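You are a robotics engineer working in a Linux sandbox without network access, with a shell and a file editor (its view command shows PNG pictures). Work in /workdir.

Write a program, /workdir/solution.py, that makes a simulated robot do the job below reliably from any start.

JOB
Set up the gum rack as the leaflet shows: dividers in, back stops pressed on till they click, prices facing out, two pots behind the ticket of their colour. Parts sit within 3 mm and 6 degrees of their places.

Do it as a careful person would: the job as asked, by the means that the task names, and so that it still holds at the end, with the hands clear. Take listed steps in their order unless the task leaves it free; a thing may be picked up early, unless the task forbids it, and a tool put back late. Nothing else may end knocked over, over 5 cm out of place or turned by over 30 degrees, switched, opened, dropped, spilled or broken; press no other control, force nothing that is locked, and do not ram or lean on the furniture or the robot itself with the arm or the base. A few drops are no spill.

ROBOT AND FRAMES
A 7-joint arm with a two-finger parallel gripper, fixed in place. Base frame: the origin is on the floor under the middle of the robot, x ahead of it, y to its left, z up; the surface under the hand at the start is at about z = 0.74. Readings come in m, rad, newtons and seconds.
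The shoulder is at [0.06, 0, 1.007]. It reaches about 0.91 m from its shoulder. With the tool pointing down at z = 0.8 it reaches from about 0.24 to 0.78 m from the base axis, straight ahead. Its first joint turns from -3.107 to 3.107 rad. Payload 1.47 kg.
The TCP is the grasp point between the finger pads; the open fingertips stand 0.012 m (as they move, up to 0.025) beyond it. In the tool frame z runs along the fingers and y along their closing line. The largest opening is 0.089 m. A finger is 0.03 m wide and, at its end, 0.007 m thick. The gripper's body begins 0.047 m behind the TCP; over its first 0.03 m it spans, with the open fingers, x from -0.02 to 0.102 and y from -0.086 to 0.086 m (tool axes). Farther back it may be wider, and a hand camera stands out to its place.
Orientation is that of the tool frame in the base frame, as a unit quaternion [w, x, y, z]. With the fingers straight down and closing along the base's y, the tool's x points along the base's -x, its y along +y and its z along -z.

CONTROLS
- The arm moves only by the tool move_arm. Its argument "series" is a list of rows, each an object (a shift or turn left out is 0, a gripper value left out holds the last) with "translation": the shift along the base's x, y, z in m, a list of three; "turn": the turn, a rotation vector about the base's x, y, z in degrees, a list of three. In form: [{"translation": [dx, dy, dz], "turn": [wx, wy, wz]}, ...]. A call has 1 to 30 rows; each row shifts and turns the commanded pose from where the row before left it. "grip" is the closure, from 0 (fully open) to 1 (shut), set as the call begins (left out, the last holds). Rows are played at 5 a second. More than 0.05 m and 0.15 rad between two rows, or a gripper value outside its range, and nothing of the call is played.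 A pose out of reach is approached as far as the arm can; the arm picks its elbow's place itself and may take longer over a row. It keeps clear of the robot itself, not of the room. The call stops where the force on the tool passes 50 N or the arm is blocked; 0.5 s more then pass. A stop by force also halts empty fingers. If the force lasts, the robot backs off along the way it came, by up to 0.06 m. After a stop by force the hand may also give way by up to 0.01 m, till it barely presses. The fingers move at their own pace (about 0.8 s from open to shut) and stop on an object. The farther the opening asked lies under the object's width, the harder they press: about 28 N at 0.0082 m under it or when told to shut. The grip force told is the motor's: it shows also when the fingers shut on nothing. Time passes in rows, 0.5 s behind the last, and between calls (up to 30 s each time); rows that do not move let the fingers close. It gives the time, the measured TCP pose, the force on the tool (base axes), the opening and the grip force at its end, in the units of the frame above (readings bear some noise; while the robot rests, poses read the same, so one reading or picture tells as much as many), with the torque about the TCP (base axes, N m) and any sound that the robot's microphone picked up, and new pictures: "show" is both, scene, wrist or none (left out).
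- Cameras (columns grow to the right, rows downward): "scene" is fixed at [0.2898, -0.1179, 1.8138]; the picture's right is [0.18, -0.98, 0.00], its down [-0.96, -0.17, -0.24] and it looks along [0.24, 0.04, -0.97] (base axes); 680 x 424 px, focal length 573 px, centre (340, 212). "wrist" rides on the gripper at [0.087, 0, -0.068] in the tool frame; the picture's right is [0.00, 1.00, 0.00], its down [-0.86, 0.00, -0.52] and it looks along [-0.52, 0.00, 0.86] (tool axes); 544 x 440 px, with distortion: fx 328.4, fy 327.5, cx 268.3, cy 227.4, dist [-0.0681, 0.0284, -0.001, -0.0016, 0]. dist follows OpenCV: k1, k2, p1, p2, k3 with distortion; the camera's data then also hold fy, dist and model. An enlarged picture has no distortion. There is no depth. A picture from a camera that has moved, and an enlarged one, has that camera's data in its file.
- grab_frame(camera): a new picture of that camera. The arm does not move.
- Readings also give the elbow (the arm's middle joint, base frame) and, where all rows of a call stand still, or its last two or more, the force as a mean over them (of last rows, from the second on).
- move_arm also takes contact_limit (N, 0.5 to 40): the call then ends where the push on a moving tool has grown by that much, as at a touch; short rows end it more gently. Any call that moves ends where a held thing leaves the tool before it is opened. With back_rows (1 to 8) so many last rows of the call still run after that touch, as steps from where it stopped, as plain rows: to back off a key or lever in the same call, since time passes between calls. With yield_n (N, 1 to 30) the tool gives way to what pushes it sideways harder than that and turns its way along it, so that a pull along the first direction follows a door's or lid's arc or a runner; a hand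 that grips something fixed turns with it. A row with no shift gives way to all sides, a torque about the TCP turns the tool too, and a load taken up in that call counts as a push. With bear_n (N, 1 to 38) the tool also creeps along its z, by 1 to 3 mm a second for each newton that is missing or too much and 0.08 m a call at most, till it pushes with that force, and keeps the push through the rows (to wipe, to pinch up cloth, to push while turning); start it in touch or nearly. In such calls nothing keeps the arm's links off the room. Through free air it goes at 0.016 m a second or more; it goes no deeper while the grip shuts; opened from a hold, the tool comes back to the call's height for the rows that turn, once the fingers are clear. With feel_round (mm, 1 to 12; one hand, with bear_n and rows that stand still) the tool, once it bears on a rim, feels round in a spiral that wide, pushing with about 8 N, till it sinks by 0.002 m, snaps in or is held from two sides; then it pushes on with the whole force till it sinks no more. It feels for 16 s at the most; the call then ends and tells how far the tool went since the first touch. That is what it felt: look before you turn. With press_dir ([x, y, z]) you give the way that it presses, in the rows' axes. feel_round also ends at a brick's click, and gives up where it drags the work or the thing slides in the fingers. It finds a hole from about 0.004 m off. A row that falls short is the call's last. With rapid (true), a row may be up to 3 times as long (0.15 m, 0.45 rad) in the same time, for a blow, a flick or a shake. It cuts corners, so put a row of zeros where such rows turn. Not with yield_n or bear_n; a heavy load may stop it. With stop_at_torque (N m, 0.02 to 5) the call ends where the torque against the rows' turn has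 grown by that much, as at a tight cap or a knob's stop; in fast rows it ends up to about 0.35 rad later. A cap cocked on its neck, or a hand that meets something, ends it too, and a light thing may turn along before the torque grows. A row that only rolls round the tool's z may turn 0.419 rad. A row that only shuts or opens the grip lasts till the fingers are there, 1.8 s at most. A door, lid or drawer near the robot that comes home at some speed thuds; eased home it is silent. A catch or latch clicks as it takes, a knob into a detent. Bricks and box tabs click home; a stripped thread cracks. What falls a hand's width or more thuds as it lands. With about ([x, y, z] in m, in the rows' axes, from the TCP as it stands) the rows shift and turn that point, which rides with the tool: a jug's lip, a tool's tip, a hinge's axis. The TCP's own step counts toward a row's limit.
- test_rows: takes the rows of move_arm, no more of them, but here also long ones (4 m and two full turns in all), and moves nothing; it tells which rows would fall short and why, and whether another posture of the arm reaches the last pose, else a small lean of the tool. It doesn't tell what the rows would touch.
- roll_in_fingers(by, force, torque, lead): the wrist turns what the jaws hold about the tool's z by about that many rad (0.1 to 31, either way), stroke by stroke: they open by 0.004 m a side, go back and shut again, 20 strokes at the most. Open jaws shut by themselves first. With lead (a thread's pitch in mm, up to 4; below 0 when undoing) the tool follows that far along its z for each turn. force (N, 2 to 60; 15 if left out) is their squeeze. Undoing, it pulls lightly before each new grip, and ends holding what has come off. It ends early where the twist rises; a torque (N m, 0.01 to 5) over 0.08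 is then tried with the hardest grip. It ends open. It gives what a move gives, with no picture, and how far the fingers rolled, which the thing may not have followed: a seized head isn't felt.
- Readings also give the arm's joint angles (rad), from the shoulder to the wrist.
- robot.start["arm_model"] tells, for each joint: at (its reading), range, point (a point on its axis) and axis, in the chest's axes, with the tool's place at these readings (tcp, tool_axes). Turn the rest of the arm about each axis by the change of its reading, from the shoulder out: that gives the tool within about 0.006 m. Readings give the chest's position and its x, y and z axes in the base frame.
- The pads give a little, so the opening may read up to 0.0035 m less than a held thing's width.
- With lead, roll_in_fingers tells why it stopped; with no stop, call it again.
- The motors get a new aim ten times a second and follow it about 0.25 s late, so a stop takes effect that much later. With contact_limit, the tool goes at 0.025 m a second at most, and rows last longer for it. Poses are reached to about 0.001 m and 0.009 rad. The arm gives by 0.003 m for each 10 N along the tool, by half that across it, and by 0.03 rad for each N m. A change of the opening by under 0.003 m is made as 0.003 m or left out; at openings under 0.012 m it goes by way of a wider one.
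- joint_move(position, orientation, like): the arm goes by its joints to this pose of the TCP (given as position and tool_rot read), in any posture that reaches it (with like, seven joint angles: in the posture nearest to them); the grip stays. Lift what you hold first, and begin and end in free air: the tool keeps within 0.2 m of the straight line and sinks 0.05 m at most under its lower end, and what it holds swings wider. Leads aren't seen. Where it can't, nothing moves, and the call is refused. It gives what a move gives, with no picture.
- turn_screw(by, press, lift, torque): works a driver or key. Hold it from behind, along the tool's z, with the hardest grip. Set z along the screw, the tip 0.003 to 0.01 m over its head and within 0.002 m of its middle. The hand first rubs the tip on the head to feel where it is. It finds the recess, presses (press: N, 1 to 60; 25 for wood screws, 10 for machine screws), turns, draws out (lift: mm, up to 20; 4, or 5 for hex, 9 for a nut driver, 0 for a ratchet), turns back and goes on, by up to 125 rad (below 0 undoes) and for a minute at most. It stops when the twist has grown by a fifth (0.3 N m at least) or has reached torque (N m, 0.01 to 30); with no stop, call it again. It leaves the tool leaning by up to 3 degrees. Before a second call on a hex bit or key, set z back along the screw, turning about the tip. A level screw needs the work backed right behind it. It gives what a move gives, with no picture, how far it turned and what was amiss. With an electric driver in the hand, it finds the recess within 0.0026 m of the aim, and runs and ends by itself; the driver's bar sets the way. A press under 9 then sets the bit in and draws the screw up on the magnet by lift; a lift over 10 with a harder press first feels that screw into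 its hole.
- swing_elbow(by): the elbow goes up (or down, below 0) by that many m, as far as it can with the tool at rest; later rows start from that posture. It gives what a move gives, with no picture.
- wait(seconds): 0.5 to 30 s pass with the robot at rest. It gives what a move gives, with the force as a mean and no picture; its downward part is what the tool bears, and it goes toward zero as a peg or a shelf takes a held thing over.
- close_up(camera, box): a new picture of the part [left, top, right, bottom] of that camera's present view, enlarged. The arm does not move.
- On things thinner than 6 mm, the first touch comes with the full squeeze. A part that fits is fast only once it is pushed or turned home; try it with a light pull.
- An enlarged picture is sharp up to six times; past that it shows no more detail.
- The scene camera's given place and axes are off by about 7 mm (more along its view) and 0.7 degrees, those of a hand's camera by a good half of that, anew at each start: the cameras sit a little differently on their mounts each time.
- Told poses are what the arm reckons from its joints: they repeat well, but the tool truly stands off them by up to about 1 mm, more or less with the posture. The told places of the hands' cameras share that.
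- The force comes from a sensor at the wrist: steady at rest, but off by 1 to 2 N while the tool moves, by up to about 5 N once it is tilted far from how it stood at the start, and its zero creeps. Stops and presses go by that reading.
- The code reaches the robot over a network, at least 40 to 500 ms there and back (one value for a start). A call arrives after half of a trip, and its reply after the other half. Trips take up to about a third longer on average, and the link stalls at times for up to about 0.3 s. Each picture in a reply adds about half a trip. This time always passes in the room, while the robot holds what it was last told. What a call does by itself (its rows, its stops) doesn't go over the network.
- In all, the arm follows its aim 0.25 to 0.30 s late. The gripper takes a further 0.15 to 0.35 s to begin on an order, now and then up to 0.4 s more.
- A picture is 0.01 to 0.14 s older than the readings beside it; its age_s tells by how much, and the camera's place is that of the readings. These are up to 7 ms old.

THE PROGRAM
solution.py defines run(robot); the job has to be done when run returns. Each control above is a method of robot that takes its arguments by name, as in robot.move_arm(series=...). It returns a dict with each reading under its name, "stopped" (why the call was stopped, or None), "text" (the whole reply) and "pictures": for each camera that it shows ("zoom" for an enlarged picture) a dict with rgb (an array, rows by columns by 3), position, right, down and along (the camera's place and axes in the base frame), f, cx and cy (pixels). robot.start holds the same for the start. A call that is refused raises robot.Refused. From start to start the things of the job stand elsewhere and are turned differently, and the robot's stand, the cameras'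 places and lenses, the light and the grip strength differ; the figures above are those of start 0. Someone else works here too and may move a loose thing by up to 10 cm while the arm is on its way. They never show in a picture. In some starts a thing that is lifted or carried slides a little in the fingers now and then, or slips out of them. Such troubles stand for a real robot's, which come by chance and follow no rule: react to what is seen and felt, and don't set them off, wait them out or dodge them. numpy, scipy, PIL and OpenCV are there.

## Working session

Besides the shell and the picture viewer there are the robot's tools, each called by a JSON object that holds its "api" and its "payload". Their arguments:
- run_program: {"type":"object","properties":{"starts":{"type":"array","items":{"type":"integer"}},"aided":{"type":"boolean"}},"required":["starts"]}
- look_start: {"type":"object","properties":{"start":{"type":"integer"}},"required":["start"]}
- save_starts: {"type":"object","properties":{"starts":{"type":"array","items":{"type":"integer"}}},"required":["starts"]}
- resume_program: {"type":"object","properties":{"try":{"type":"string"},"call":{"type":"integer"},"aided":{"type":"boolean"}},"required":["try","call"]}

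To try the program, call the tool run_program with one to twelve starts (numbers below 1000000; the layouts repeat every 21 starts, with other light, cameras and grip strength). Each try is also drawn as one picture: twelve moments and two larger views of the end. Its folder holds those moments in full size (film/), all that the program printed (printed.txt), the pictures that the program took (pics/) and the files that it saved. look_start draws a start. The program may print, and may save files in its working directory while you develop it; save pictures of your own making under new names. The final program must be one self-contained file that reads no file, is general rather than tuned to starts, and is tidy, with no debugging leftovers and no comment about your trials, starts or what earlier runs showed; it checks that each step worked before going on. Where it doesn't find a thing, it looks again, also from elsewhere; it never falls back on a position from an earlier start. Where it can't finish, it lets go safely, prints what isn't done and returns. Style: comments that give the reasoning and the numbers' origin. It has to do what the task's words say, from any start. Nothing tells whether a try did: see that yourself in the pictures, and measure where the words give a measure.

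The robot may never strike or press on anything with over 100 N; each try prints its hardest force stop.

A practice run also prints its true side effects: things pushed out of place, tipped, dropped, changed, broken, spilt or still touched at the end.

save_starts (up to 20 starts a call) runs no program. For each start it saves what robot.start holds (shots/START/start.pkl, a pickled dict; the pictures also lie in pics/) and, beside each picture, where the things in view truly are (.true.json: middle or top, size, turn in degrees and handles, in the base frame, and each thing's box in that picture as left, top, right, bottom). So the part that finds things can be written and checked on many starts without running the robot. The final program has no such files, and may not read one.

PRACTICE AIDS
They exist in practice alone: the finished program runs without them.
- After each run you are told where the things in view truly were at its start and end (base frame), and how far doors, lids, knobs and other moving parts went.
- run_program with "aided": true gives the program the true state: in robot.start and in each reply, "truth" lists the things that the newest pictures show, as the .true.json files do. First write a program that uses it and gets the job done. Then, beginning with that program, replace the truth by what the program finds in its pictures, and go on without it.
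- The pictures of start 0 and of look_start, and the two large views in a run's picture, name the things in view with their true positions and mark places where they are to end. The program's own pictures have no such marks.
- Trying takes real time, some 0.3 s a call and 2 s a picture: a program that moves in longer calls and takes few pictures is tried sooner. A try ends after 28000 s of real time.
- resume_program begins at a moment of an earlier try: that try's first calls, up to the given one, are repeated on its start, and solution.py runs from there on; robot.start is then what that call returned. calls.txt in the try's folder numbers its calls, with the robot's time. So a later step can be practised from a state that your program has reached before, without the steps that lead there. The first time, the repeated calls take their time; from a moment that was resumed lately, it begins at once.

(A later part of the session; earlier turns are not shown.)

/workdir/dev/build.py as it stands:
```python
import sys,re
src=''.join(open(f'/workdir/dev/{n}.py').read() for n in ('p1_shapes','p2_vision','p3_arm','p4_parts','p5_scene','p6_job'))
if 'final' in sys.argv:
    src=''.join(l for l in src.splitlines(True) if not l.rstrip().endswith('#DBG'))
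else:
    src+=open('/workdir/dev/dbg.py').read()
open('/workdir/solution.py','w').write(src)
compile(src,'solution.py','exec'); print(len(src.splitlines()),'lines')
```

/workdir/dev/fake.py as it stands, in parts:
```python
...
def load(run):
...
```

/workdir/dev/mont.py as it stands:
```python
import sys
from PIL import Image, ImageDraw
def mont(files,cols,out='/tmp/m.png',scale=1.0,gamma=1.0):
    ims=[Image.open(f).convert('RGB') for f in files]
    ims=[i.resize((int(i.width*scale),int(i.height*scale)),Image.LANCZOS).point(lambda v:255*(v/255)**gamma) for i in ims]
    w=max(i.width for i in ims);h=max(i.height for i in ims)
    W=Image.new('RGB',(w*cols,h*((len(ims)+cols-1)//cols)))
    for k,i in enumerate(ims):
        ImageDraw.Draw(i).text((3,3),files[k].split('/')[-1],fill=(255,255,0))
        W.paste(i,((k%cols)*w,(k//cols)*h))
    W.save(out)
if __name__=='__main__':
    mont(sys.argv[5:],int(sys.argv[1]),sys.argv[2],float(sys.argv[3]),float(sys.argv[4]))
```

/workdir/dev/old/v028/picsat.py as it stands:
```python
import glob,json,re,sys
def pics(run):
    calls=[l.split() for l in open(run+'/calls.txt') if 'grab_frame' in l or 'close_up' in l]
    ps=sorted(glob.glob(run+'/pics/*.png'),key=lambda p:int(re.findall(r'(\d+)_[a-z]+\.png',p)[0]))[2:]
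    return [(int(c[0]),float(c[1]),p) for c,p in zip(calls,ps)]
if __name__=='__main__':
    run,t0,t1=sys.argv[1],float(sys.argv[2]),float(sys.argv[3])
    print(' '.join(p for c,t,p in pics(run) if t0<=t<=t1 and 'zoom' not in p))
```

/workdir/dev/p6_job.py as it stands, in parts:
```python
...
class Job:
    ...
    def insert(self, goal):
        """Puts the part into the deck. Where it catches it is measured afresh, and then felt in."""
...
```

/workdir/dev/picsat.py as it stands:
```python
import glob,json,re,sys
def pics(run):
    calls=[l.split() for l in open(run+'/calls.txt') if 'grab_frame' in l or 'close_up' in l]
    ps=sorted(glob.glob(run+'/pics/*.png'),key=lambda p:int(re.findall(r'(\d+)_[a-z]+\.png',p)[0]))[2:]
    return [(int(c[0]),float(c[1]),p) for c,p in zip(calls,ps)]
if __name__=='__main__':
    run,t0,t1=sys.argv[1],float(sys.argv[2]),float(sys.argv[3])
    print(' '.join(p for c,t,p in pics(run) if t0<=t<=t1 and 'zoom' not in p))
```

{"api": "run_program", "payload": {"starts": [16,17,18,19,20], "aided": false}}

```text
start 16: the program ran to its end; ended at 975 s after 551 calls; force stops 0; side effects: none; picture: runs/028_start16/film.png
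truly, at the start (base frame, m): lane deck middle [0.64, -0.068, 0.752], turned 81.0 degrees; lane divider middle [0.636, 0.206, 0.772], turned -99.0 degrees; lane divider middle [0.631, 0.172, 0.772], turned -99.0 degrees; lane divider middle [0.626, 0.139, 0.772], turned -99.0 degrees; lane divider middle [0.621, 0.105, 0.772], turned -99.0 degrees; mint price ticket middle [0.682, 0.304, 0.774], turned -90.0 degrees; mint gum pot middle [0.505, -0.523, 0.78], turned -113.0 degrees; mint gum pot middle [0.467, -0.12, 0.78], turned -35.0 degrees; peach price ticket middle [0.73, 0.303, 0.774], turned -90.0 degrees; peach gum pot middle [0.69, -0.26, 0.78], turned 60.0 degrees; peach gum pot middle [0.409, -0.38, 0.78], turned 6.0 degrees; blueberry price ticket middle [0.634, 0.304, 0.774], turned -90.0 degrees; blueberry gum pot middle [0.693, -0.363, 0.78], turned 19.0 degrees; blueberry gum pot middle [0.604, -0.267, 0.78], turned 42.0 degrees; back stop middle [0.529, 0.3, 0.771], turned -99.0 degrees; back stop middle [0.66, 0.41, 0.771], turned -77.0 degrees
truly, at the end (base frame, m): lane deck middle [0.64, -0.067, 0.752], turned 81.0 degrees; lane divider middle [0.654, 0.025, 0.773], turned -100.0 degrees; lane divider middle [0.643, -0.037, 0.773], turned -99.0 degrees; lane divider middle [0.633, -0.098, 0.773], turned -100.0 degrees; lane divider middle [0.623, -0.159, 0.773], turned -99.0 degrees; mint price ticket middle [0.717, -0.143, 0.775], turned 81.0 degrees; mint gum pot middle [0.676, -0.136, 0.792], turned -77.0 degrees; mint gum pot middle [0.625, -0.128, 0.792], turned -28.0 degrees; peach price ticket middle [0.727, -0.081, 0.775], turned 81.0 degrees; peach gum pot middle [0.686, -0.075, 0.792], turned 66.0 degrees; peach gum pot middle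 [0.635, -0.067, 0.792], turned 42.0 degrees; blueberry price ticket middle [0.736, -0.021, 0.775], turned 81.0 degrees; blueberry gum pot middle [0.695, -0.014, 0.792], turned 40.0 degrees; blueberry gum pot middle [0.645, -0.005, 0.792], turned 63.0 degrees; back stop middle [0.578, -0.12, 0.782], turned 80.0 degrees; back stop middle [0.598, 0.002, 0.782], turned 80.0 degrees
The rack is set up.

start 17: the program ran to its end; ended at 936 s after 586 calls; force stops 0; side effects: none; picture: runs/028_start17/film.png
truly, at the start (base frame, m): lane deck middle [0.457, 0.032, 0.752], turned -83.0 degrees; lane divider middle [0.646, 0.306, 0.772], turned -93.0 degrees; lane divider middle [0.644, 0.272, 0.772], turned -93.0 degrees; lane divider middle [0.642, 0.238, 0.772], turned -93.0 degrees; lane divider middle [0.64, 0.204, 0.772], turned -93.0 degrees; mint price ticket middle [0.561, 0.393, 0.774], turned -99.0 degrees; mint gum pot middle [0.601, -0.394, 0.78], turned -25.0 degrees; mint gum pot middle [0.445, -0.15, 0.78], turned -29.0 degrees; peach price ticket middle [0.608, 0.386, 0.774], turned -99.0 degrees; peach gum pot middle [0.741, -0.131, 0.78], turned 46.0 degrees; peach gum pot middle [0.483, -0.315, 0.78], turned -14.0 degrees; blueberry price ticket middle [0.513, 0.4, 0.774], turned -99.0 degrees; blueberry gum pot middle [0.635, -0.187, 0.78], turned 81.0 degrees; blueberry gum pot middle [0.535, -0.134, 0.78], turned 40.0 degrees; back stop middle [0.417, 0.445, 0.771], turned -62.0 degrees; back stop middle [0.651, 0.531, 0.771], turned -90.0 degrees
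truly, at the end (base frame, m): lane deck middle [0.456, 0.032, 0.752], turned -83.0 degrees; lane divider middle [0.471, -0.06, 0.773], turned -83.0 degrees; lane divider middle [0.463, 0.001, 0.773], turned -83.0 degrees; lane divider middle [0.456, 0.063, 0.773], turned -83.0 degrees; lane divider middle [0.448, 0.124, 0.773], turned -83.0 degrees; mint price ticket middle [0.362, 0.082, 0.775], turned -83.0 degrees; mint gum pot middle [0.404, 0.088, 0.792], turned 12.0 degrees; mint gum pot middle [0.455, 0.093, 0.792], turned -6.0 degrees; peach price ticket middle [0.37, 0.021, 0.775], turned -83.0 degrees; peach gum pot middle [0.412, 0.027, 0.792], turned 70.0 degrees; peach gum pot middle [0.463, 0.032, 0.792], turned 23.0 degrees; blueberry price ticket middle [0.377, -0.04, 0.775], turned -83.0 degrees; blueberry gum pot middle [0.419, -0.035, 0.792], turned 103.0 degrees; blueberry gum pot middle [0.47, -0.029, 0.792], turned 62.0 degrees; back stop middle [0.502, 0.099, 0.782], turned -84.0 degrees; back stop middle [0.517, -0.024, 0.782], turned -84.0 degrees
The rack is set up.

start 18: the program ran to its end; ended at 1002 s after 595 calls; force stops 0; side effects: none; picture: runs/028_start18/film.png
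truly, at the start (base frame, m): lane deck middle [0.526, -0.035, 0.752], turned 92.0 degrees; lane divider middle [0.581, 0.252, 0.772], turned -98.0 degrees; lane divider middle [0.576, 0.218, 0.772], turned -98.0 degrees; lane divider middle [0.571, 0.185, 0.772], turned -98.0 degrees; lane divider middle [0.567, 0.151, 0.772], turned -98.0 degrees; mint price ticket middle [0.541, 0.344, 0.774], turned -83.0 degrees; mint gum pot middle [0.709, -0.301, 0.78], turned 6.0 degrees; mint gum pot middle [0.445, -0.199, 0.78], turned -25.0 degrees; peach price ticket middle [0.588, 0.35, 0.774], turned -83.0 degrees; peach gum pot middle [0.554, -0.205, 0.78], turned -1.0 degrees; peach gum pot middle [0.523, -0.408, 0.78], turned 18.0 degrees; blueberry price ticket middle [0.493, 0.338, 0.774], turned -83.0 degrees; blueberry gum pot middle [0.611, -0.354, 0.78], turned 42.0 degrees; blueberry gum pot middle [0.449, -0.3, 0.78], turned 2.0 degrees; back stop middle [0.416, 0.31, 0.771], turned -63.0 degrees; back stop middle [0.716, 0.456, 0.771], turned -104.0 degrees
truly, at the end (base frame, m): lane deck middle [0.526, -0.035, 0.752], turned 92.0 degrees; lane divider middle [0.52, 0.058, 0.773], turned -88.0 degrees; lane divider middle [0.524, -0.003, 0.773], turned -88.0 degrees; lane divider middle [0.525, -0.065, 0.773], turned -88.0 degrees; lane divider middle [0.526, -0.128, 0.773], turned -88.0 degrees; mint price ticket middle [0.617, -0.093, 0.775], turned 92.0 degrees; mint gum pot middle [0.576, -0.095, 0.792], turned 38.0 degrees; mint gum pot middle [0.523, -0.096, 0.792], turned 7.0 degrees; peach price ticket middle [0.613, -0.031, 0.775], turned 92.0 degrees; peach gum pot middle [0.522, -0.035, 0.792], turned 16.0 degrees; peach gum pot middle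 [0.573, -0.033, 0.792], turned 66.0 degrees; blueberry price ticket middle [0.612, 0.03, 0.775], turned 92.0 degrees; blueberry gum pot middle [0.571, 0.029, 0.792], turned 102.0 degrees; blueberry gum pot middle [0.519, 0.028, 0.792], turned 48.0 degrees; back stop middle [0.476, -0.098, 0.782], turned 92.0 degrees; back stop middle [0.471, 0.026, 0.782], turned 92.0 degrees
The rack is set up.

start 19: the program ran to its end; ended at 1774 s after 851 calls; force stops 0; side effects: none; picture: runs/028_start19/film.png
truly, at the start (base frame, m): lane deck middle [0.482, -0.068, 0.752], turned 107.0 degrees; lane divider middle [0.549, 0.195, 0.772], turned -91.0 degrees; lane divider middle [0.549, 0.161, 0.772], turned -91.0 degrees; lane divider middle [0.548, 0.127, 0.772], turned -91.0 degrees; lane divider middle [0.548, 0.093, 0.772], turned -91.0 degrees; mint price ticket middle [0.603, 0.28, 0.774], turned -82.0 degrees; mint gum pot middle [0.689, -0.456, 0.78], turned -176.0 degrees; mint gum pot middle [0.5, -0.241, 0.78], turned -9.0 degrees; peach price ticket middle [0.651, 0.286, 0.774], turned -82.0 degrees; peach gum pot middle [0.693, -0.306, 0.78], turned 17.0 degrees; peach gum pot middle [0.581, -0.495, 0.78], turned -81.0 degrees; blueberry price ticket middle [0.556, 0.273, 0.774], turned -82.0 degrees; blueberry gum pot middle [0.605, -0.38, 0.78], turned 50.0 degrees; blueberry gum pot middle [0.462, -0.359, 0.78], turned 32.0 degrees; back stop middle [0.408, 0.37, 0.771], turned -109.0 degrees; back stop middle [0.783, 0.353, 0.771], turned -108.0 degrees
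truly, at the end (base frame, m): lane deck middle [0.481, -0.068, 0.752], turned 108.0 degrees; lane divider middle [0.449, 0.02, 0.773], turned -72.0 degrees; lane divider middle [0.47, -0.04, 0.773], turned -72.0 degrees; lane divider middle [0.489, -0.098, 0.773], turned -72.0 degrees; lane divider middle [0.508, -0.157, 0.773], turned -72.0 degrees; mint price ticket middle [0.584, -0.1, 0.775], turned 108.0 degrees; mint gum pot middle [0.689, -0.456, 0.78], turned -176.0 degrees; mint gum pot middle [0.5, -0.241, 0.78], turned -9.0 degrees; peach price ticket middle [0.565, -0.041, 0.775], turned 108.0 degrees; peach gum pot middle [0.693, -0.306, 0.78], turned 17.0 degrees; peach gum pot middle [0.581, -0.495, 0.78], turned -81.0 degrees; blueberry price ticket middle [0.476, -0.009, 0.753], turned 113.0 degrees; blueberry gum pot middle [0.605, -0.38, 0.78], turned 50.0 degrees; blueberry gum pot middle [0.462, -0.359, 0.78], turned 32.0 degrees; back stop middle [0.412, -0.025, 0.782], turned 108.0 degrees; back stop middle [0.431, -0.084, 0.782], turned 108.0 degrees
Not done: blueberry ticket, mint pot, peach pot, blueberry pot, mint pot, peach pot, blueberry pot (no blueberry ticket is to be found).

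start 20: the program ran to its end; ended at 1056 s after 574 calls; force stops 0; side effects: none; picture: runs/028_start20/film.png
truly, at the start (base frame, m): lane deck middle [0.655, 0.005, 0.752], turned 2.0 degrees; lane divider middle [0.426, 0.276, 0.772], turned -72.0 degrees; lane divider middle [0.437, 0.244, 0.772], turned -72.0 degrees; lane divider middle [0.447, 0.212, 0.772], turned -72.0 degrees; lane divider middle [0.458, 0.179, 0.772], turned -72.0 degrees; mint price ticket middle [0.593, 0.381, 0.774], turned -81.0 degrees; mint gum pot middle [0.69, -0.402, 0.78], turned -10.0 degrees; mint gum pot middle [0.428, -0.085, 0.78], turned -50.0 degrees; peach price ticket middle [0.64, 0.388, 0.774], turned -81.0 degrees; peach gum pot middle [0.625, -0.174, 0.78], turned 34.0 degrees; peach gum pot middle [0.414, -0.311, 0.78], turned -5.0 degrees; blueberry price ticket middle [0.545, 0.374, 0.774], turned -81.0 degrees; blueberry gum pot middle [0.715, -0.273, 0.78], turned 45.0 degrees; blueberry gum pot middle [0.592, -0.254, 0.78], turned 7.0 degrees; back stop middle [0.449, 0.482, 0.771], turned -62.0 degrees; back stop middle [0.762, 0.414, 0.771], turned -65.0 degrees
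truly, at the end (base frame, m): lane deck middle [0.652, 0.005, 0.752], turned 3.0 degrees; lane divider middle [0.745, 0.011, 0.773], turned 3.0 degrees; lane divider middle [0.683, 0.009, 0.773], turned 3.0 degrees; lane divider middle [0.62, 0.006, 0.773], turned 3.0 degrees; lane divider middle [0.558, 0.003, 0.773], turned 3.0 degrees; mint price ticket middle [0.595, -0.085, 0.775], turned 3.0 degrees; mint gum pot middle [0.593, -0.043, 0.792], turned 113.0 degrees; mint gum pot middle [0.59, 0.009, 0.792], turned 58.0 degrees; peach price ticket middle [0.656, -0.083, 0.775], turned 3.0 degrees; peach gum pot middle [0.655, -0.041, 0.792], turned -39.0 degrees; peach gum pot middle [0.652, 0.011, 0.792], turned -48.0 degrees; blueberry price ticket middle [0.718, -0.08, 0.775], turned 2.0 degrees; blueberry gum pot middle [0.716, -0.038, 0.792], turned -12.0 degrees; blueberry gum pot middle [0.713, 0.013, 0.792], turned -50.0 degrees; back stop middle [0.65, 0.058, 0.782], turned 3.0 degrees; back stop middle [0.712, 0.061, 0.782], turned 3.0 degrees
The rack is set up.
```

View /workdir/runs/028_start19/film.png

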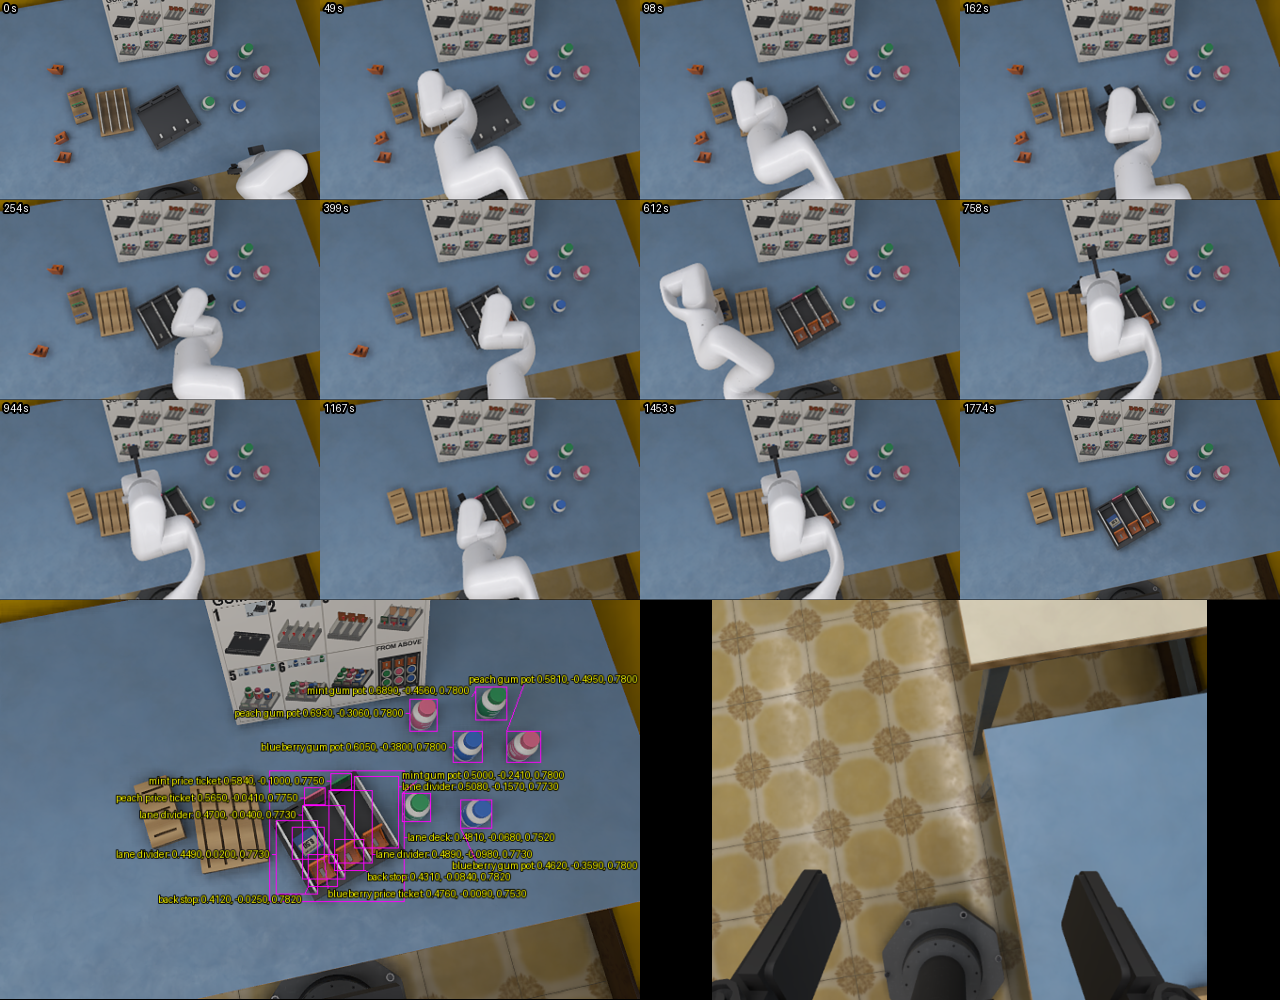

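```bash
cd /workdir; python3 - <<'E'
import sys,json; sys.path.insert(0,'/workdir/dev')
from picsat import pics
for s in (16,17,18,19,20):
    run=f'/workdir/runs/028_start{s}'
    out=[]
    for c,t,p in pics(run):
        j=json.load(open(p[:-3]+'json'))
        if j['position'][2]>1.18 and j['along'][2]<-0.99: out.append(round(t))
    L=[l.split() for l in open(run+'/calls.txt')]
    gaps=[(round(float(b[1])),round(float(b[1])-float(a[1]))) for a,b in zip(L,L[1:]) if float(b[1])-float(a[1])>13]
    print(s,'outlooks',out[:24],'gaps',gaps[:8])
E
```

```text
16 outlooks [7, 11, 15, 22] gaps []
17 outlooks [7, 10, 16, 21, 315] gaps []
18 outlooks [7, 11, 15, 21, 335] gaps []
19 outlooks [6, 10, 16, 22, 269, 300, 404, 408, 414, 758, 814, 884, 935, 989, 1042, 1094, 1148, 1206, 1247, 1309, 1312, 1317, 1324, 1333] gaps [(678, 17), (830, 16), (882, 13), (1204, 15), (1246, 14), (1279, 31), (1453, 26), (1552, 14)]
20 outlooks [8, 12, 18, 24, 388] gaps []
```

```bash
cd /workdir; f=$(python3 dev/picsat.py runs/028_start19 625 885); echo $f | sed 's#runs/028_start19/pics/##g'; python3 dev/mont.py 6 /tmp/m.png 0.5 0.8 $f; awk '$2>640 && $2<890' runs/028_start19/calls.txt | awk '{printf "%s:%d:%s ", $1,$2,substr($4,1,1)}'
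```

```text
449_wrist.png 452_wrist.png 469_wrist.png 472_wrist.png 494_wrist.png 498_wrist.png 502_wrist.png 504_wrist.png 506_wrist.png 509_wrist.png 512_wrist.png 523_wrist.png 525_wrist.png 527_wrist.png 531_wrist.png 533_wrist.png 545_wrist.png 547_wrist.png 549_wrist.png 553_wrist.png 556_wrist.png
395:641:m 396:643:m 397:644:m 398:645:s 399:646:m 400:646:g 401:646:c 402:651:m 403:651:g 404:651:c 405:652:m 406:653:m 407:654:m 408:654:m 409:655:m 410:656:m 411:657:m 412:658:m 413:661:m 414:678:m 415:680:m 416:681:m 417:682:s 418:683:m 419:683:g 420:683:c 421:684:m 422:684:g 423:684:c 424:685:m 425:686:m 426:687:m 427:688:m 428:689:m 429:689:m 430:690:m 431:691:m 432:698:m 433:703:m 434:704:m 435:706:m 436:708:m 437:709:m 438:711:m 439:712:m 440:715:m 441:716:s 442:722:j 443:722:g 444:724:m 445:727:s 446:731:j 447:731:g 448:734:m 449:735:s 450:737:j 451:737:g 452:738:m 453:738:g 454:742:m 455:742:g 456:749:m 457:750:m 458:750:g 459:758:m 460:758:g 461:766:m 462:770:m 463:774:m 464:776:m 465:783:m 466:783:m 467:785:m 468:786:m 469:788:m 470:790:m 471:790:g 472:792:m 473:792:g 474:796:m 475:796:g 476:803:m 477:804:m 478:804:g 479:813:m 480:813:g 481:829:m 482:833:m 483:837:m 484:840:m 485:846:m 486:847:m 487:848:m 488:850:m 489:852:m 490:853:m 491:853:g 492:856:m 493:856:g 494:860:m 495:860:g 496:867:m 497:868:m 498:869:j 499:869:g 500:882:m 501:883:j 502:883:g 
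```

View /tmp/m.png

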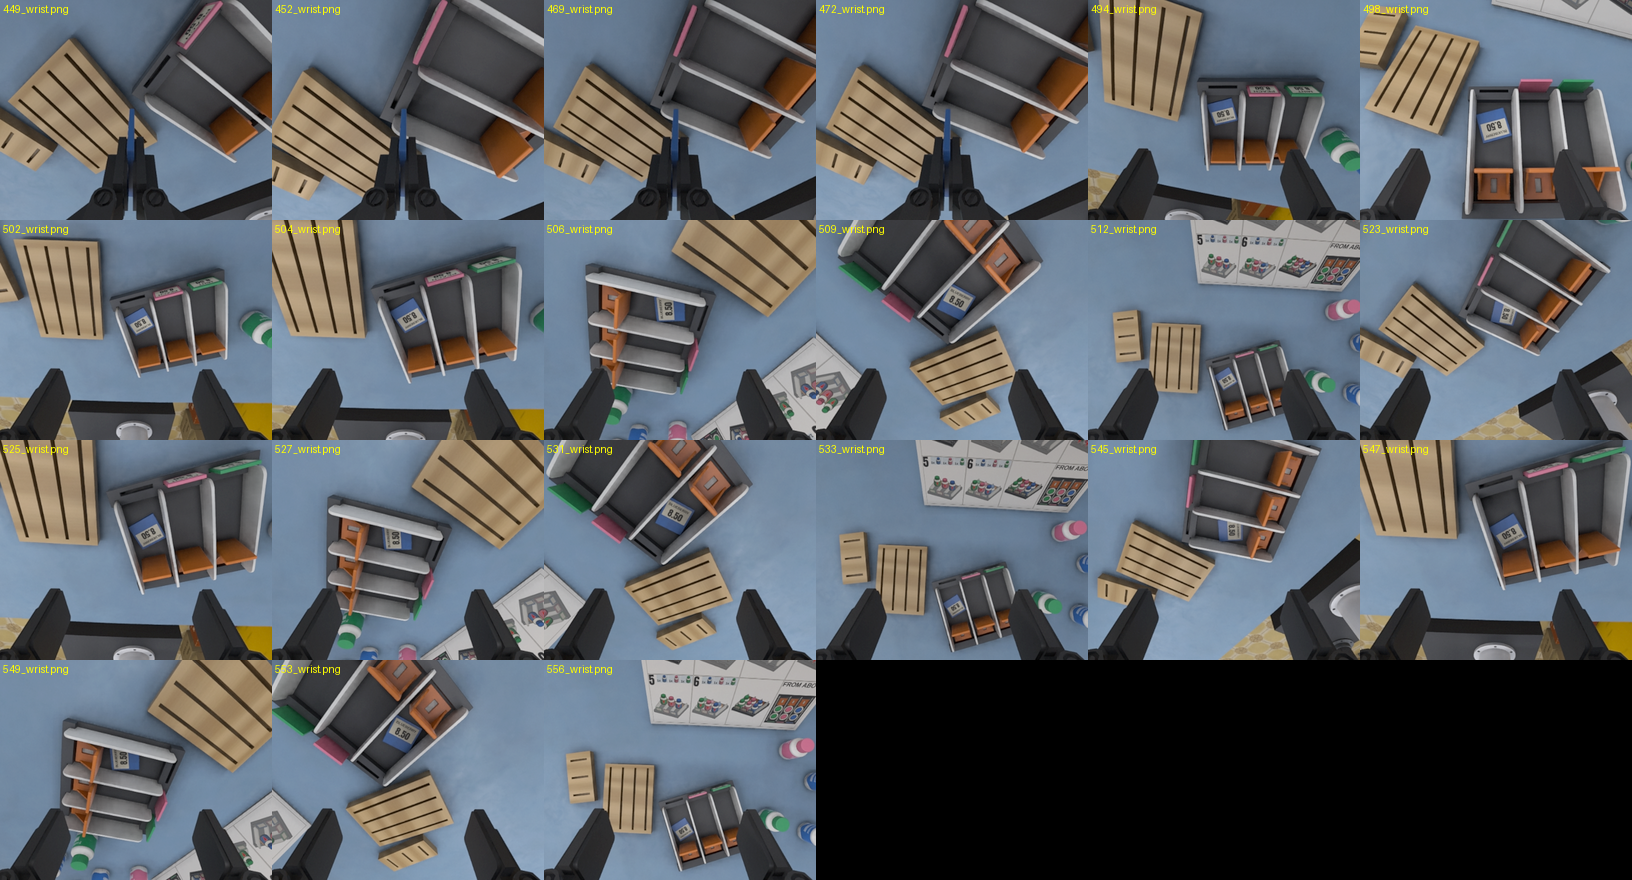

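```bash
cd /workdir; python3 - <<'E'
import sys,json,numpy as np; sys.path.insert(0,'/workdir/dev')
from picsat import pics
for c,t,p in pics('/workdir/runs/028_start19'):
    if 480<t<740 and 'zoom' not in p:
        j=json.load(open(p[:-3]+'json')); r=j['right']
        print(c,t,p[-13:],j['position'],'heading',round(np.degrees(np.arctan2(r[1],r[0]))+90),'along z',j['along'][2])
E
awk '$2>560 && $2<645' runs/028_start19/calls.txt | awk '{printf "%s:%d:%s ", $1,$2,substr($4,1,1)}'; cd dev; python3 build.py
```

```text
298 490.2 341_wrist.png [0.6114, -0.1858, 0.9607] heading -73 along z -0.8554
301 494.7 345_wrist.png [0.6117, -0.1841, 0.8853] heading -73 along z -0.8552
316 514.6 360_wrist.png [0.6781, -0.0673, 1.0183] heading 19 along z -0.8555
319 518.9 363_wrist.png [0.4607, -0.1094, 1.0049] heading 4 along z -0.9444
322 524.1 367_wrist.png [0.7055, 0.3315, 1.0404] heading 27 along z -0.8523
324 526.1 369_wrist.png [0.6999, 0.3312, 1.0403] heading 27 along z -0.8556
326 528.4 371_wrist.png [0.7476, 0.3051, 1.0153] heading 11 along z -0.853
330 533.6 375_wrist.png [0.5295, 0.2625, 1.0044] heading 11 along z -0.9456
335 543.8 380_wrist.png [0.6395, 0.3714, 0.9123] heading 98 along z -0.8551
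341 556.3 387_wrist.png [0.5946, -0.1263, 0.9606] heading -72 along z -0.8526
344 560.8 390_wrist.png [0.5934, -0.1258, 0.8858] heading -72 along z -0.8562
357 578.2 403_wrist.png [0.6629, -0.0243, 1.0177] heading 10 along z -0.8563
361 587.4 408_wrist.png [0.4468, -0.0636, 1.0061] heading 10 along z -0.9489
364 592.9 411_wrist.png [0.6382, 0.386, 1.041] heading 72 along z -0.8566
366 596.3 413_wrist.png [0.6506, 0.2962, 1.0142] heading 14 along z -0.856
368 598.8 415_wrist.png [0.437, 0.2428, 1.004] heading 14 along z -0.9478
373 608.4 420_wrist.png [0.5458, 0.3591, 0.912] heading 98 along z -0.8579
381 621.6 429_wrist.png [0.6239, 0.0347, 0.9595] heading -31 along z -0.8549
384 623.0 432_wrist.png [0.6201, 0.0269, 0.9547] heading -33 along z -0.857
400 646.3 449_wrist.png [0.6041, 0.0009, 0.9636] heading -38 along z -0.864
403 651.1 452_wrist.png [0.5769, -0.041, 0.9288] heading -48 along z -0.8689
419 683.2 469_wrist.png [0.5658, -0.0516, 0.965] heading -50 along z -0.8661
422 684.4 472_wrist.png [0.5647, -0.0537, 0.9625] heading -50 along z -0.8628
443 722.2 494_wrist.png [0.6412, 0.0445, 1.0181] heading 17 along z -0.8576
447 731.5 498_wrist.png [0.433, -0.0191, 1.0055] heading 17 along z -0.9504
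451 737.1 502_wrist.png [0.6452, 0.0165, 1.0561] heading 2 along z -0.857
453 738.5 504_wrist.png [0.6109, 0.0084, 1.0061] heading 1 along z -0.8552
343:560:m 344:560:g 345:560:c 346:562:m 347:563:m 348:564:m 349:566:m 350:567:m 351:569:m 352:570:m 353:572:m 354:573:m 355:575:m 356:578:m 357:578:g 358:580:m 359:583:s 360:587:j 361:587:g 362:591:m 363:592:j 364:592:g 365:596:m 366:596:g 367:598:m 368:598:g 369:601:m 370:605:m 371:606:s 372:608:m 373:608:g 374:609:m 375:612:m 376:613:m 377:615:m 378:616:m 379:617:s 380:621:m 381:621:g 382:621:c 383:623:m 384:623:g 385:623:c 386:624:m 387:625:m 388:626:m 389:626:m 390:627:m 391:628:m 392:629:m 393:630:m 394:636:m 395:641:m 396:643:m 397:644:m 2428 lines
```

{"api": "run_program", "payload": {"starts": [19], "aided": true}}

```text
start 19: the program ran to its end; ended at 1708 s after 844 calls; force stops 0; side effects: none; picture: runs/029_start19/film.png
truly, at the start (base frame, m): lane deck middle [0.482, -0.068, 0.752], turned 107.0 degrees; lane divider middle [0.549, 0.195, 0.772], turned -91.0 degrees; lane divider middle [0.549, 0.161, 0.772], turned -91.0 degrees; lane divider middle [0.548, 0.127, 0.772], turned -91.0 degrees; lane divider middle [0.548, 0.093, 0.772], turned -91.0 degrees; mint price ticket middle [0.603, 0.28, 0.774], turned -82.0 degrees; mint gum pot middle [0.689, -0.456, 0.78], turned -176.0 degrees; mint gum pot middle [0.5, -0.241, 0.78], turned -9.0 degrees; peach price ticket middle [0.651, 0.286, 0.774], turned -82.0 degrees; peach gum pot middle [0.693, -0.306, 0.78], turned 17.0 degrees; peach gum pot middle [0.581, -0.495, 0.78], turned -81.0 degrees; blueberry price ticket middle [0.556, 0.273, 0.774], turned -82.0 degrees; blueberry gum pot middle [0.605, -0.38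, 0.78], turned 50.0 degrees; blueberry gum pot middle [0.462, -0.359, 0.78], turned 32.0 degrees; back stop middle [0.408, 0.37, 0.771], turned -109.0 degrees; back stop middle [0.783, 0.353, 0.771], turned -108.0 degrees
truly, at the end (base frame, m): lane deck middle [0.481, -0.068, 0.752], turned 108.0 degrees; lane divider middle [0.45, 0.02, 0.773], turned -72.0 degrees; lane divider middle [0.469, -0.04, 0.773], turned -72.0 degrees; lane divider middle [0.489, -0.098, 0.773], turned -72.0 degrees; lane divider middle [0.508, -0.158, 0.773], turned -72.0 degrees; mint price ticket middle [0.582, -0.1, 0.775], turned 108.0 degrees; mint gum pot middle [0.689, -0.456, 0.78], turned -176.0 degrees; mint gum pot middle [0.5, -0.241, 0.78], turned -9.0 degrees; peach price ticket middle [0.565, -0.041, 0.775], turned 108.0 degrees; peach gum pot middle [0.693, -0.306, 0.78], turned 17.0 degrees; peach gum pot middle [0.581, -0.495, 0.78], turned -81.0 degrees; blueberry price ticket middle [0.475, -0.007, 0.753], turned 120.0 degrees; blueberry gum pot middle [0.605, -0.38, 0.78], turned 50.0 degrees; blueberry gum pot middle [0.462, -0.359, 0.78], turned 32.0 degrees; back stop middle [0.45, -0.143, 0.782], turned 108.0 degrees; back stop middle [0.412, -0.025, 0.782], turned 107.0 degrees
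Not done: blueberry ticket, mint pot, peach pot, blueberry pot, mint pot, peach pot, blueberry pot (no blueberry ticket is to be found).
```

```bash
cd /workdir; n=$(grep -n "DONE peach ticket" runs/029_start19/log.txt | cut -d: -f1); sed -n "$((n-8)),$((n+175))p" runs/029_start19/log.txt | grep -v "   fit\|cand\|slot\|truth" | sed 's/\.00\b//g; s/ F \[[^]]*\]//' | cut -c1-230 | head -100; python3 - <<'E'
import pickle; r=pickle.load(open('/workdir/shots/3/start.pkl','rb')); print(r['arm_model']['range'])
E
```

```text
  deck <482.2 -67.4 739.9|0.0 -0.0 107.6> 0.87
CONFIRM peach ticket [0.31 -0.07 -0.10 -4.21 -2.86 2.55] 0.99 True
  ways [0.97 0.78 0.82 0.82 0.29 0.40 0.35 0.34]
  seated? 0.37 0.30
DONE peach ticket [0.31 -0.07 -0.10 -4.21 -2.86 2.55]
      t 547.80 [628.50 292.20 974] w 88.80 j [0.04 0.72 0.72 1.15 -0.45 1.42 0.22]  
      t 548.80 [628.40 292.10 973.70] w 88.80 j [0.09 0.69 0.63 1.16 -0.39 1.41 0.19]  {'out of reach, approached as far as the arm can': 'row 1'}
      t 550.30 [628.20 292.30 974.10] w 88.80 j [0.47 0.61 0.01 1.17 -0.01 1.36 -0]  
  visit ticket stand  1.66
      t 552.50 [565.30 275.70 947.10] w 88.80 j [0.52 0.37 -0.02 1.62 0.01 1.15 0.26]  
  deck <602.6 279.2 738.9|-0.0 -0.0 98.2> 1
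      t 555.10 [433 243.20 893.40] w 88.80 j [0.43 -0.17 0.14 2.61 -2.10 0.26 2.35]  
  deck <604.3 280.1 738.8|0.1 0.1 98.3> 1
CONFIRM blueberry ticket [-0.04 0.04 0.94 -26.37 -0.33 2.02] 1 True
  ways [0.19 0.44 0.33 0.32 0.85 0.69 0.73 0.73]
  seated? 299.50 1.13
take blueberry ticket <556.7 272.9 749.8|0.9 -0.8 -81.7> grip <-0.0 -0.0 49.7|0.0 180.0 0.0> 4 0 lean 1.13
      t 557.40 [433 243.30 893.30] w 18.10 j [0.43 -0.17 0.14 2.61 -2.10 0.26 2.34]  
      t 561.60 [554.80 271.10 869.20] w 18.10 j [0.57 1.22 -0.40 0.45 -2.76 -1.51 1.82]  
      t 563.50 [556.40 273.50 844.70] w 18.10 j [0.62 1.23 -0.58 0.54 -2.59 -1.46 1.76]  
  hover <555.3 272.8 749.8|-0.1 0.1 -81.8> [-0.09 -1.44 0.02 -22.32 -0.04 -1.75] 0.96
      t 564.70 [555.20 272.80 844.90] w 18.10 j [0.64 1.20 -0.58 0.60 -2.61 -1.43 1.75]  
      t 567.50 [554.80 272.60 800.10] w 18.10 j [0.66 1.21 -0.57 0.72 -2.59 -1.32 1.71]  
  at grasp [0.57 0.20 -0.62 -5.02 -3.17 0.76] [0.66 1.21 -0.57 0.72 -2.59 -1.32 1.71]
      t 568.80 [555.10 272.60 799.60] w 4.10 j [0.66 1.21 -0.57 0.71 -2.58 -1.32 1.71]  
  gripped 4.10
      t 570.40 [555.20 272.50 819.90] w 4.10 j [0.66 1.20 -0.58 0.68 -2.58 -1.36 1.72]  
  lifted 4.10 None [0.10 -0.30 -0.40]
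put deck <546.9 18.1 751.2|0.0 -0.0 107.6> lean 0.30
      t 571.70 [553.40 271.40 882.50] w 4.10 j [0.59 1.26 -0.76 0.36 -2.42 -1.60 1.77]  {'out of reach, approached as far as the arm can': 'row 2 (row 2: joint 6 at its end (1 is at the shoulder); short by 0.013 m and 0.0 rad)'}
      t 572.60 [553.40 271.40 881.80] w 4.10 j [0.61 1.24 -0.76 0.42 -2.43 -1.58 1.75]  {'out of reach, approached as far as the arm can': 'row 1'}
      t 576.90 [546.30 75.70 890.70] w 4.10 j [0.84 1.31 -1.64 1.46 -1.82 -1.65 3.06]  {'out of reach, approached as far as the arm can': 'row 18 (row 18: joint 6, 7 at its end (1 is at the shoulder); short by 0.009 m and 0.122 ra
  held [-0.28 -0.07 -0.04 -1.41 -1.03 -0.31] 0.99
  deck <482.8 -67.9 739.7|-0.0 0.0 107.8> 0.96
      t 581.70 [527.50 36 854] w 4.10 j [0.87 1.44 -1.71 1.74 -1.67 -1.66 3.06]  {'out of reach, approached as far as the arm can': 'row 19 (row 19: joint 6, 7 at its end (1 is at the shoulder); short by 0.004 m and 0.035 rad)'}
  held [-0.15 -0.11 -0.06 -0.48 0.18 1.68] 0.96
  deck <483.2 -68.7 739.7|-0.0 0.0 108.1> 0.87
  line 39.53 3.22 [20 -18 0 0 7 -49]
      t 583 [527.40 35.10 853.30] w 4.10 j [0.87 1.44 -1.71 1.74 -1.66 -1.65 3.06]  {'out of reach, approached as far as the arm can': 'row 1 (row 1: joint 6, 7 at its end (1 is at the shoulder); short by 0.006 m and 0.105 rad)'}
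  line 38.54 3.25 [20 -17 0 -1 8 -49]
      t 583.90 [527.40 34 853.10] w 4.10 j [0.87 1.44 -1.71 1.74 -1.67 -1.65 3.06]  {'out of reach, approached as far as the arm can': 'row 1 (row 1: joint 6, 7 at its end (1 is at the shoulder); short by 0.006 m and 0.105 rad)'}
  line 37.42 3.15 [19 -16 0 -1 6 -48]
      t 584.70 [526.90 33.10 853.20] w 4.10 j [0.87 1.44 -1.71 1.74 -1.67 -1.65 3.06]  {'out of reach, approached as far as the arm can': 'row 1 (row 1: joint 6, 7 at its end (1 is at the shoulder); short by 0.006 m and 0.105 rad)
  line 38.68 3.19 [20 -15 0 -1 6 -48]
      t 585.60 [525.80 33.20 853.10] w 4.10 j [0.88 1.44 -1.71 1.76 -1.66 -1.65 3.06]  {'out of reach, approached as far as the arm can': 'row 1 (row 1: joint 6, 7 at its end (1 is at the shoulder); short by 0.006 m and 0.105 rad)
  line 39.44 2.99 [22 -15 0 0 9 -47]
      t 586.40 [525.80 32.20 853.30] w 4.10 j [0.87 1.44 -1.71 1.76 -1.66 -1.65 3.06]  {'out of reach, approached as far as the arm can': 'row 1 (row 1: joint 6, 7 at its end (1 is at the shoulder); short by 0.007 m and 0.105 rad)
  line 39.98 3.04 [22 -14 0 0 8 -47]
      t 587.20 [525.30 31.40 853.10] w 4.10 j [0.87 1.44 -1.71 1.77 -1.66 -1.65 3.05]  {'out of reach, approached as far as the arm can': 'row 1 (row 1: joint 6, 7 at its end (1 is at the shoulder); short by 0.006 m and 0.105 rad)
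  line 40.79 2.94 [21 -14 0 0 8 -47]
      t 588.10 [525.20 30 853.10] w 4.10 j [0.87 1.44 -1.71 1.77 -1.66 -1.65 3.06]  {'out of reach, approached as far as the arm can': 'row 1 (row 1: joint 6, 7 at its end (1 is at the shoulder); short by 0.006 m and 0.105 rad)'}
  line 41.40 2.88 [22 -12 0 -1 9 -46]
      t 589 [524.60 29.10 853.20] w 4.10 j [0.87 1.44 -1.71 1.77 -1.66 -1.65 3.06]  {'out of reach, approached as far as the arm can': 'row 1 (row 1: joint 6, 7 at its end (1 is at the shoulder); short by 0.006 m and 0.105 rad)'}
      t 591.40 [524.80 29.80 844.60] w 4.10 j [0.88 1.41 -1.67 1.78 -1.68 -1.60 3.06] stopped in row 9: the force on the tool changed by as much as was asked; the commanded pose now lies on the row's line, as far along as the tool
  down 44.07 stopped in row 9: the force on the tool changed by as much as was asked; the commanded pose now lies on the row's line, as far along as the tool got [18.88 13.62 44.07 -73.75 12.50 425.35]
      t 593 [524.50 28.50 863.90] w 4.10 j [0.87 1.42 -1.72 1.76 -1.68 -1.66 3.06]  
  lifted 4.10 None [0.30 0.10 -0.20]
      t 593.80 [523.30 29.10 874.40] w 4.10 j [0.87 1.39 -1.72 1.75 -1.71 -1.65 3.06]  {'out of reach, approached as far as the arm can': 'row 1 (row 1: joint 6, 7 at its end (1 is at the shoulder); short by 0.021 m and 0.0 rad)'}
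      t 594.80 [523.30 29 874.30] w 4.10 j [0.87 1.39 -1.72 1.75 -1.71 -1.66 3.06]  {'out of reach, approached as far as the arm can': 'row 1'}
      t 595.60 [523.10 27.80 874.10] w 4.10 j [0.87 1.39 -1.72 1.76 -1.71 -1.65 3.06]  {'out of reach, approached as far as the arm can': 'row 1 (row 1: joint 6, 7 at its end (1 is at the shoulder); short by 0.008 m and 0.105 rad)
  held [-0.08 -0.03 -0.02 -1.51 -0.43 -2.33] 0.96
  deck <482.9 -68.0 739.8|-0.0 -0.0 107.7> 0.93
      t 596.90 [522.80 26.80 873.30] w 4.10 j [0.87 1.39 -1.72 1.76 -1.71 -1.65 3.07]  {'out of reach, approached as far as the arm can': 'row 1 (row 1: joint 6, 7 at its end (1 is at the shoulder); short by 0.004 m and 0.035 rad)
  held [-0.13 -0.11 -0.06 -1.24 -0.14 0.79] 0.97
  deck <482.9 -68.2 739.9|0.0 -0.0 107.9> 0.89
  line 46.85 2.87 [24 -9 0 0 9 -46]
      t 598.30 [522.80 26 873.20] w 4.10 j [0.86 1.39 -1.72 1.76 -1.71 -1.65 3.06]  {'out of reach, approached as far as the arm can': 'row 1 (row 1: joint 6, 7 at its end (1 is at the shoulder); short by 0.007 m and 0.105 rad)'}
  line 47.26 2.85 [24 -8 0 0 7 -46]
      t 599.20 [522.10 25.10 873] w 4.10 j [0.87 1.38 -1.72 1.78 -1.70 -1.65 3.06]  {'out of reach, approached as far as the arm can': 'row 1 (row 1: joint 6, 7 at its end (1 is at the shoulder); short by 0.009 m and 0.14 rad)'}
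  line 47.68 2.83 [24 -7 0 -1 9 -45]
      t 600 [521.20 24.10 872] w 4.10 j [0.87 1.38 -1.72 1.78 -1.70 -1.64 3.05]  {'out of reach, approached as far as the arm can': 'row 1 (row 1: joint 6, 7 at its end (1 is at the shoulder); short by 0.009 m and 0.14 rad)'}
  line 49.62 2.79 [25 -6 0 -1 9 -45]
      t 600.80 [520.80 22.80 871.90] w 4.10 j [0.87 1.38 -1.72 1.79 -1.70 -1.64 3.06]  {'out of reach, approached as far as the arm can': 'row 1 (row 1: joint 6, 7 at its end (1 is at the shoulder); short by 0.009 m and 0.14 rad)'
  line 50.64 2.63 [26 -5 0 0 10 -44]
      t 601.70 [520.70 22 871.70] w 4.10 j [0.87 1.38 -1.72 1.79 -1.70 -1.64 3.06]  {'out of reach, approached as far as the arm can': 'row 1 (row 1: joint 6, 7 at its end (1 is at the shoulder); short by 0.009 m and 0.14 rad)'}
  line 51.21 2.66 [26 -4 0 0 8 -44]
      t 602.50 [520.80 22.10 871.80] w 4.10 j [0.87 1.38 -1.72 1.79 -1.70 -1.64 3.07]  {'out of reach, approached as far as the arm can': 'row 1 (row 1: joint 6, 7 at its end (1 is at the shoulder); short by 0.009 m and 0.122 rad)
  line 50.50 2.58 [26 -4 0 -1 11 -43]
      t 603.40 [520.40 21 872] w 4.10 j [0.87 1.38 -1.72 1.79 -1.70 -1.64 3.06]  {'out of reach, approached as far as the arm can': 'row 1 (row 1: joint 6, 7 at its end (1 is at the shoulder); short by 0.009 m and 0.122 rad)'}
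  line 51.79 2.55 [26 -3 0 -1 10 -43]
      t 604.20 [518.90 20.30 871] w 4.10 j [0.87 1.38 -1.71 1.80 -1.70 -1.64 3.06]  {'out of reach, approached as far as the arm can': 'row 1 (row 1: joint 6, 7 at its end (1 is at the shoulder); short by 0.009 m and 0.122 rad)'}
      t 609 [519.40 19.60 844.60] w 4.10 j [0.88 1.33 -1.61 1.83 -1.73 -1.53 3.06] stopped in row 21: the force on the tool changed by as much as was asked; the commanded pose now lies on the row's line, as far along as the tool g
  down 43.86 stopped in row 21: the force on the tool changed by as much as was asked; the commanded pose now lies on the row's line, as far along as the tool got [10.81 21.26 43.86 -89.25 7.77 385.98]
      t 626.20 [516.60 19 844.50] w 4.10 j [0.89 1.32 -1.62 1.85 -1.73 -1.51 3.06]  {'out of reach, approached as far as the arm can': 'row 5 (row 5: joint 6, 7 at its end (1 is at the shoulder); short by 0.0 m and 0.0 rad)', 'the
  felt 43.81 None [10.73 23.60 43.81 -98.07 16.34 371.67]
      t 627.90 [515 18.90 860.60] w 4.10 j [0.89 1.28 -1.62 1.83 -1.78 -1.52 3.06]  
  lifted 4.10 None [0.20 0.20 -0.20]
      t 629.10 [515 18.70 894] w 4.10 j [0.87 1.33 -1.74 1.79 -1.75 -1.66 3.06]  {'out of reach, approached as far as the arm can': 'row 3 (row 3: joint 6, 7 at its end (1 is at the shoulder); short by 0.008 m and 0.105 rad)'}
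      t 630 [514.90 18.80 894] w 4.10 j [0.87 1.33 -1.74 1.79 -1.75 -1.65 3.06]  {'out of reach, approached as far as the arm can': 'row 1'}
      t 630.90 [514.60 17.70 894] w 4.10 j [0.87 1.33 -1.74 1.80 -1.75 -1.65 3.06]  {'out of reach, approached as far as the arm can': 'row 1 (row 1: joint 6, 7 at its end (1 is at the shoulder); short by 0.011 m and 0.122 rad)'}
  held [-0.36 -0.07 -0.04 -1.08 -1.22 -1.03] 0.94
  deck <482.8 -67.9 739.9|0.0 -0.0 107.5> 0.98
      t 632.20 [514.30 16.70 891.70] w 4.10 j [0.87 1.33 -1.74 1.80 -1.75 -1.65 3.06]  {'out of reach, approached as far as the arm can': 'row 1 (row 1: joint 6, 7 at its end (1 is at the shoulder); short by 0.003 m and 0.017 rad)
  held [-0.33 -0.09 -0.06 -1.31 -0.90 -0.69] 0.97
  deck <482.8 -68.0 739.7|-0.0 -0.0 107.6> 0.96
  line 62.10 2.46 [32 1 0 -2 10 -42]
      t 633.80 [514.20 15.90 890.90] w 4.10 j [0.87 1.33 -1.73 1.80 -1.75 -1.65 3.06]  {'out of reach, approached as far as the arm can': 'row 1 (row 1: joint 6, 7 at its end (1 is at the shoulder); short by 0.011 m and 0.122 rad)
  line 62.66 2.48 [32 2 0 -3 11 -42]
[[-3.05433, 3.05433], [-2.02458, 2.05949], [-3.05433, 3.05433], [-0.05236, 3.15905], [-3.05433, 3.05433], [-1.65806, 3.10669], [-3.05433, 3.05433]]
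```

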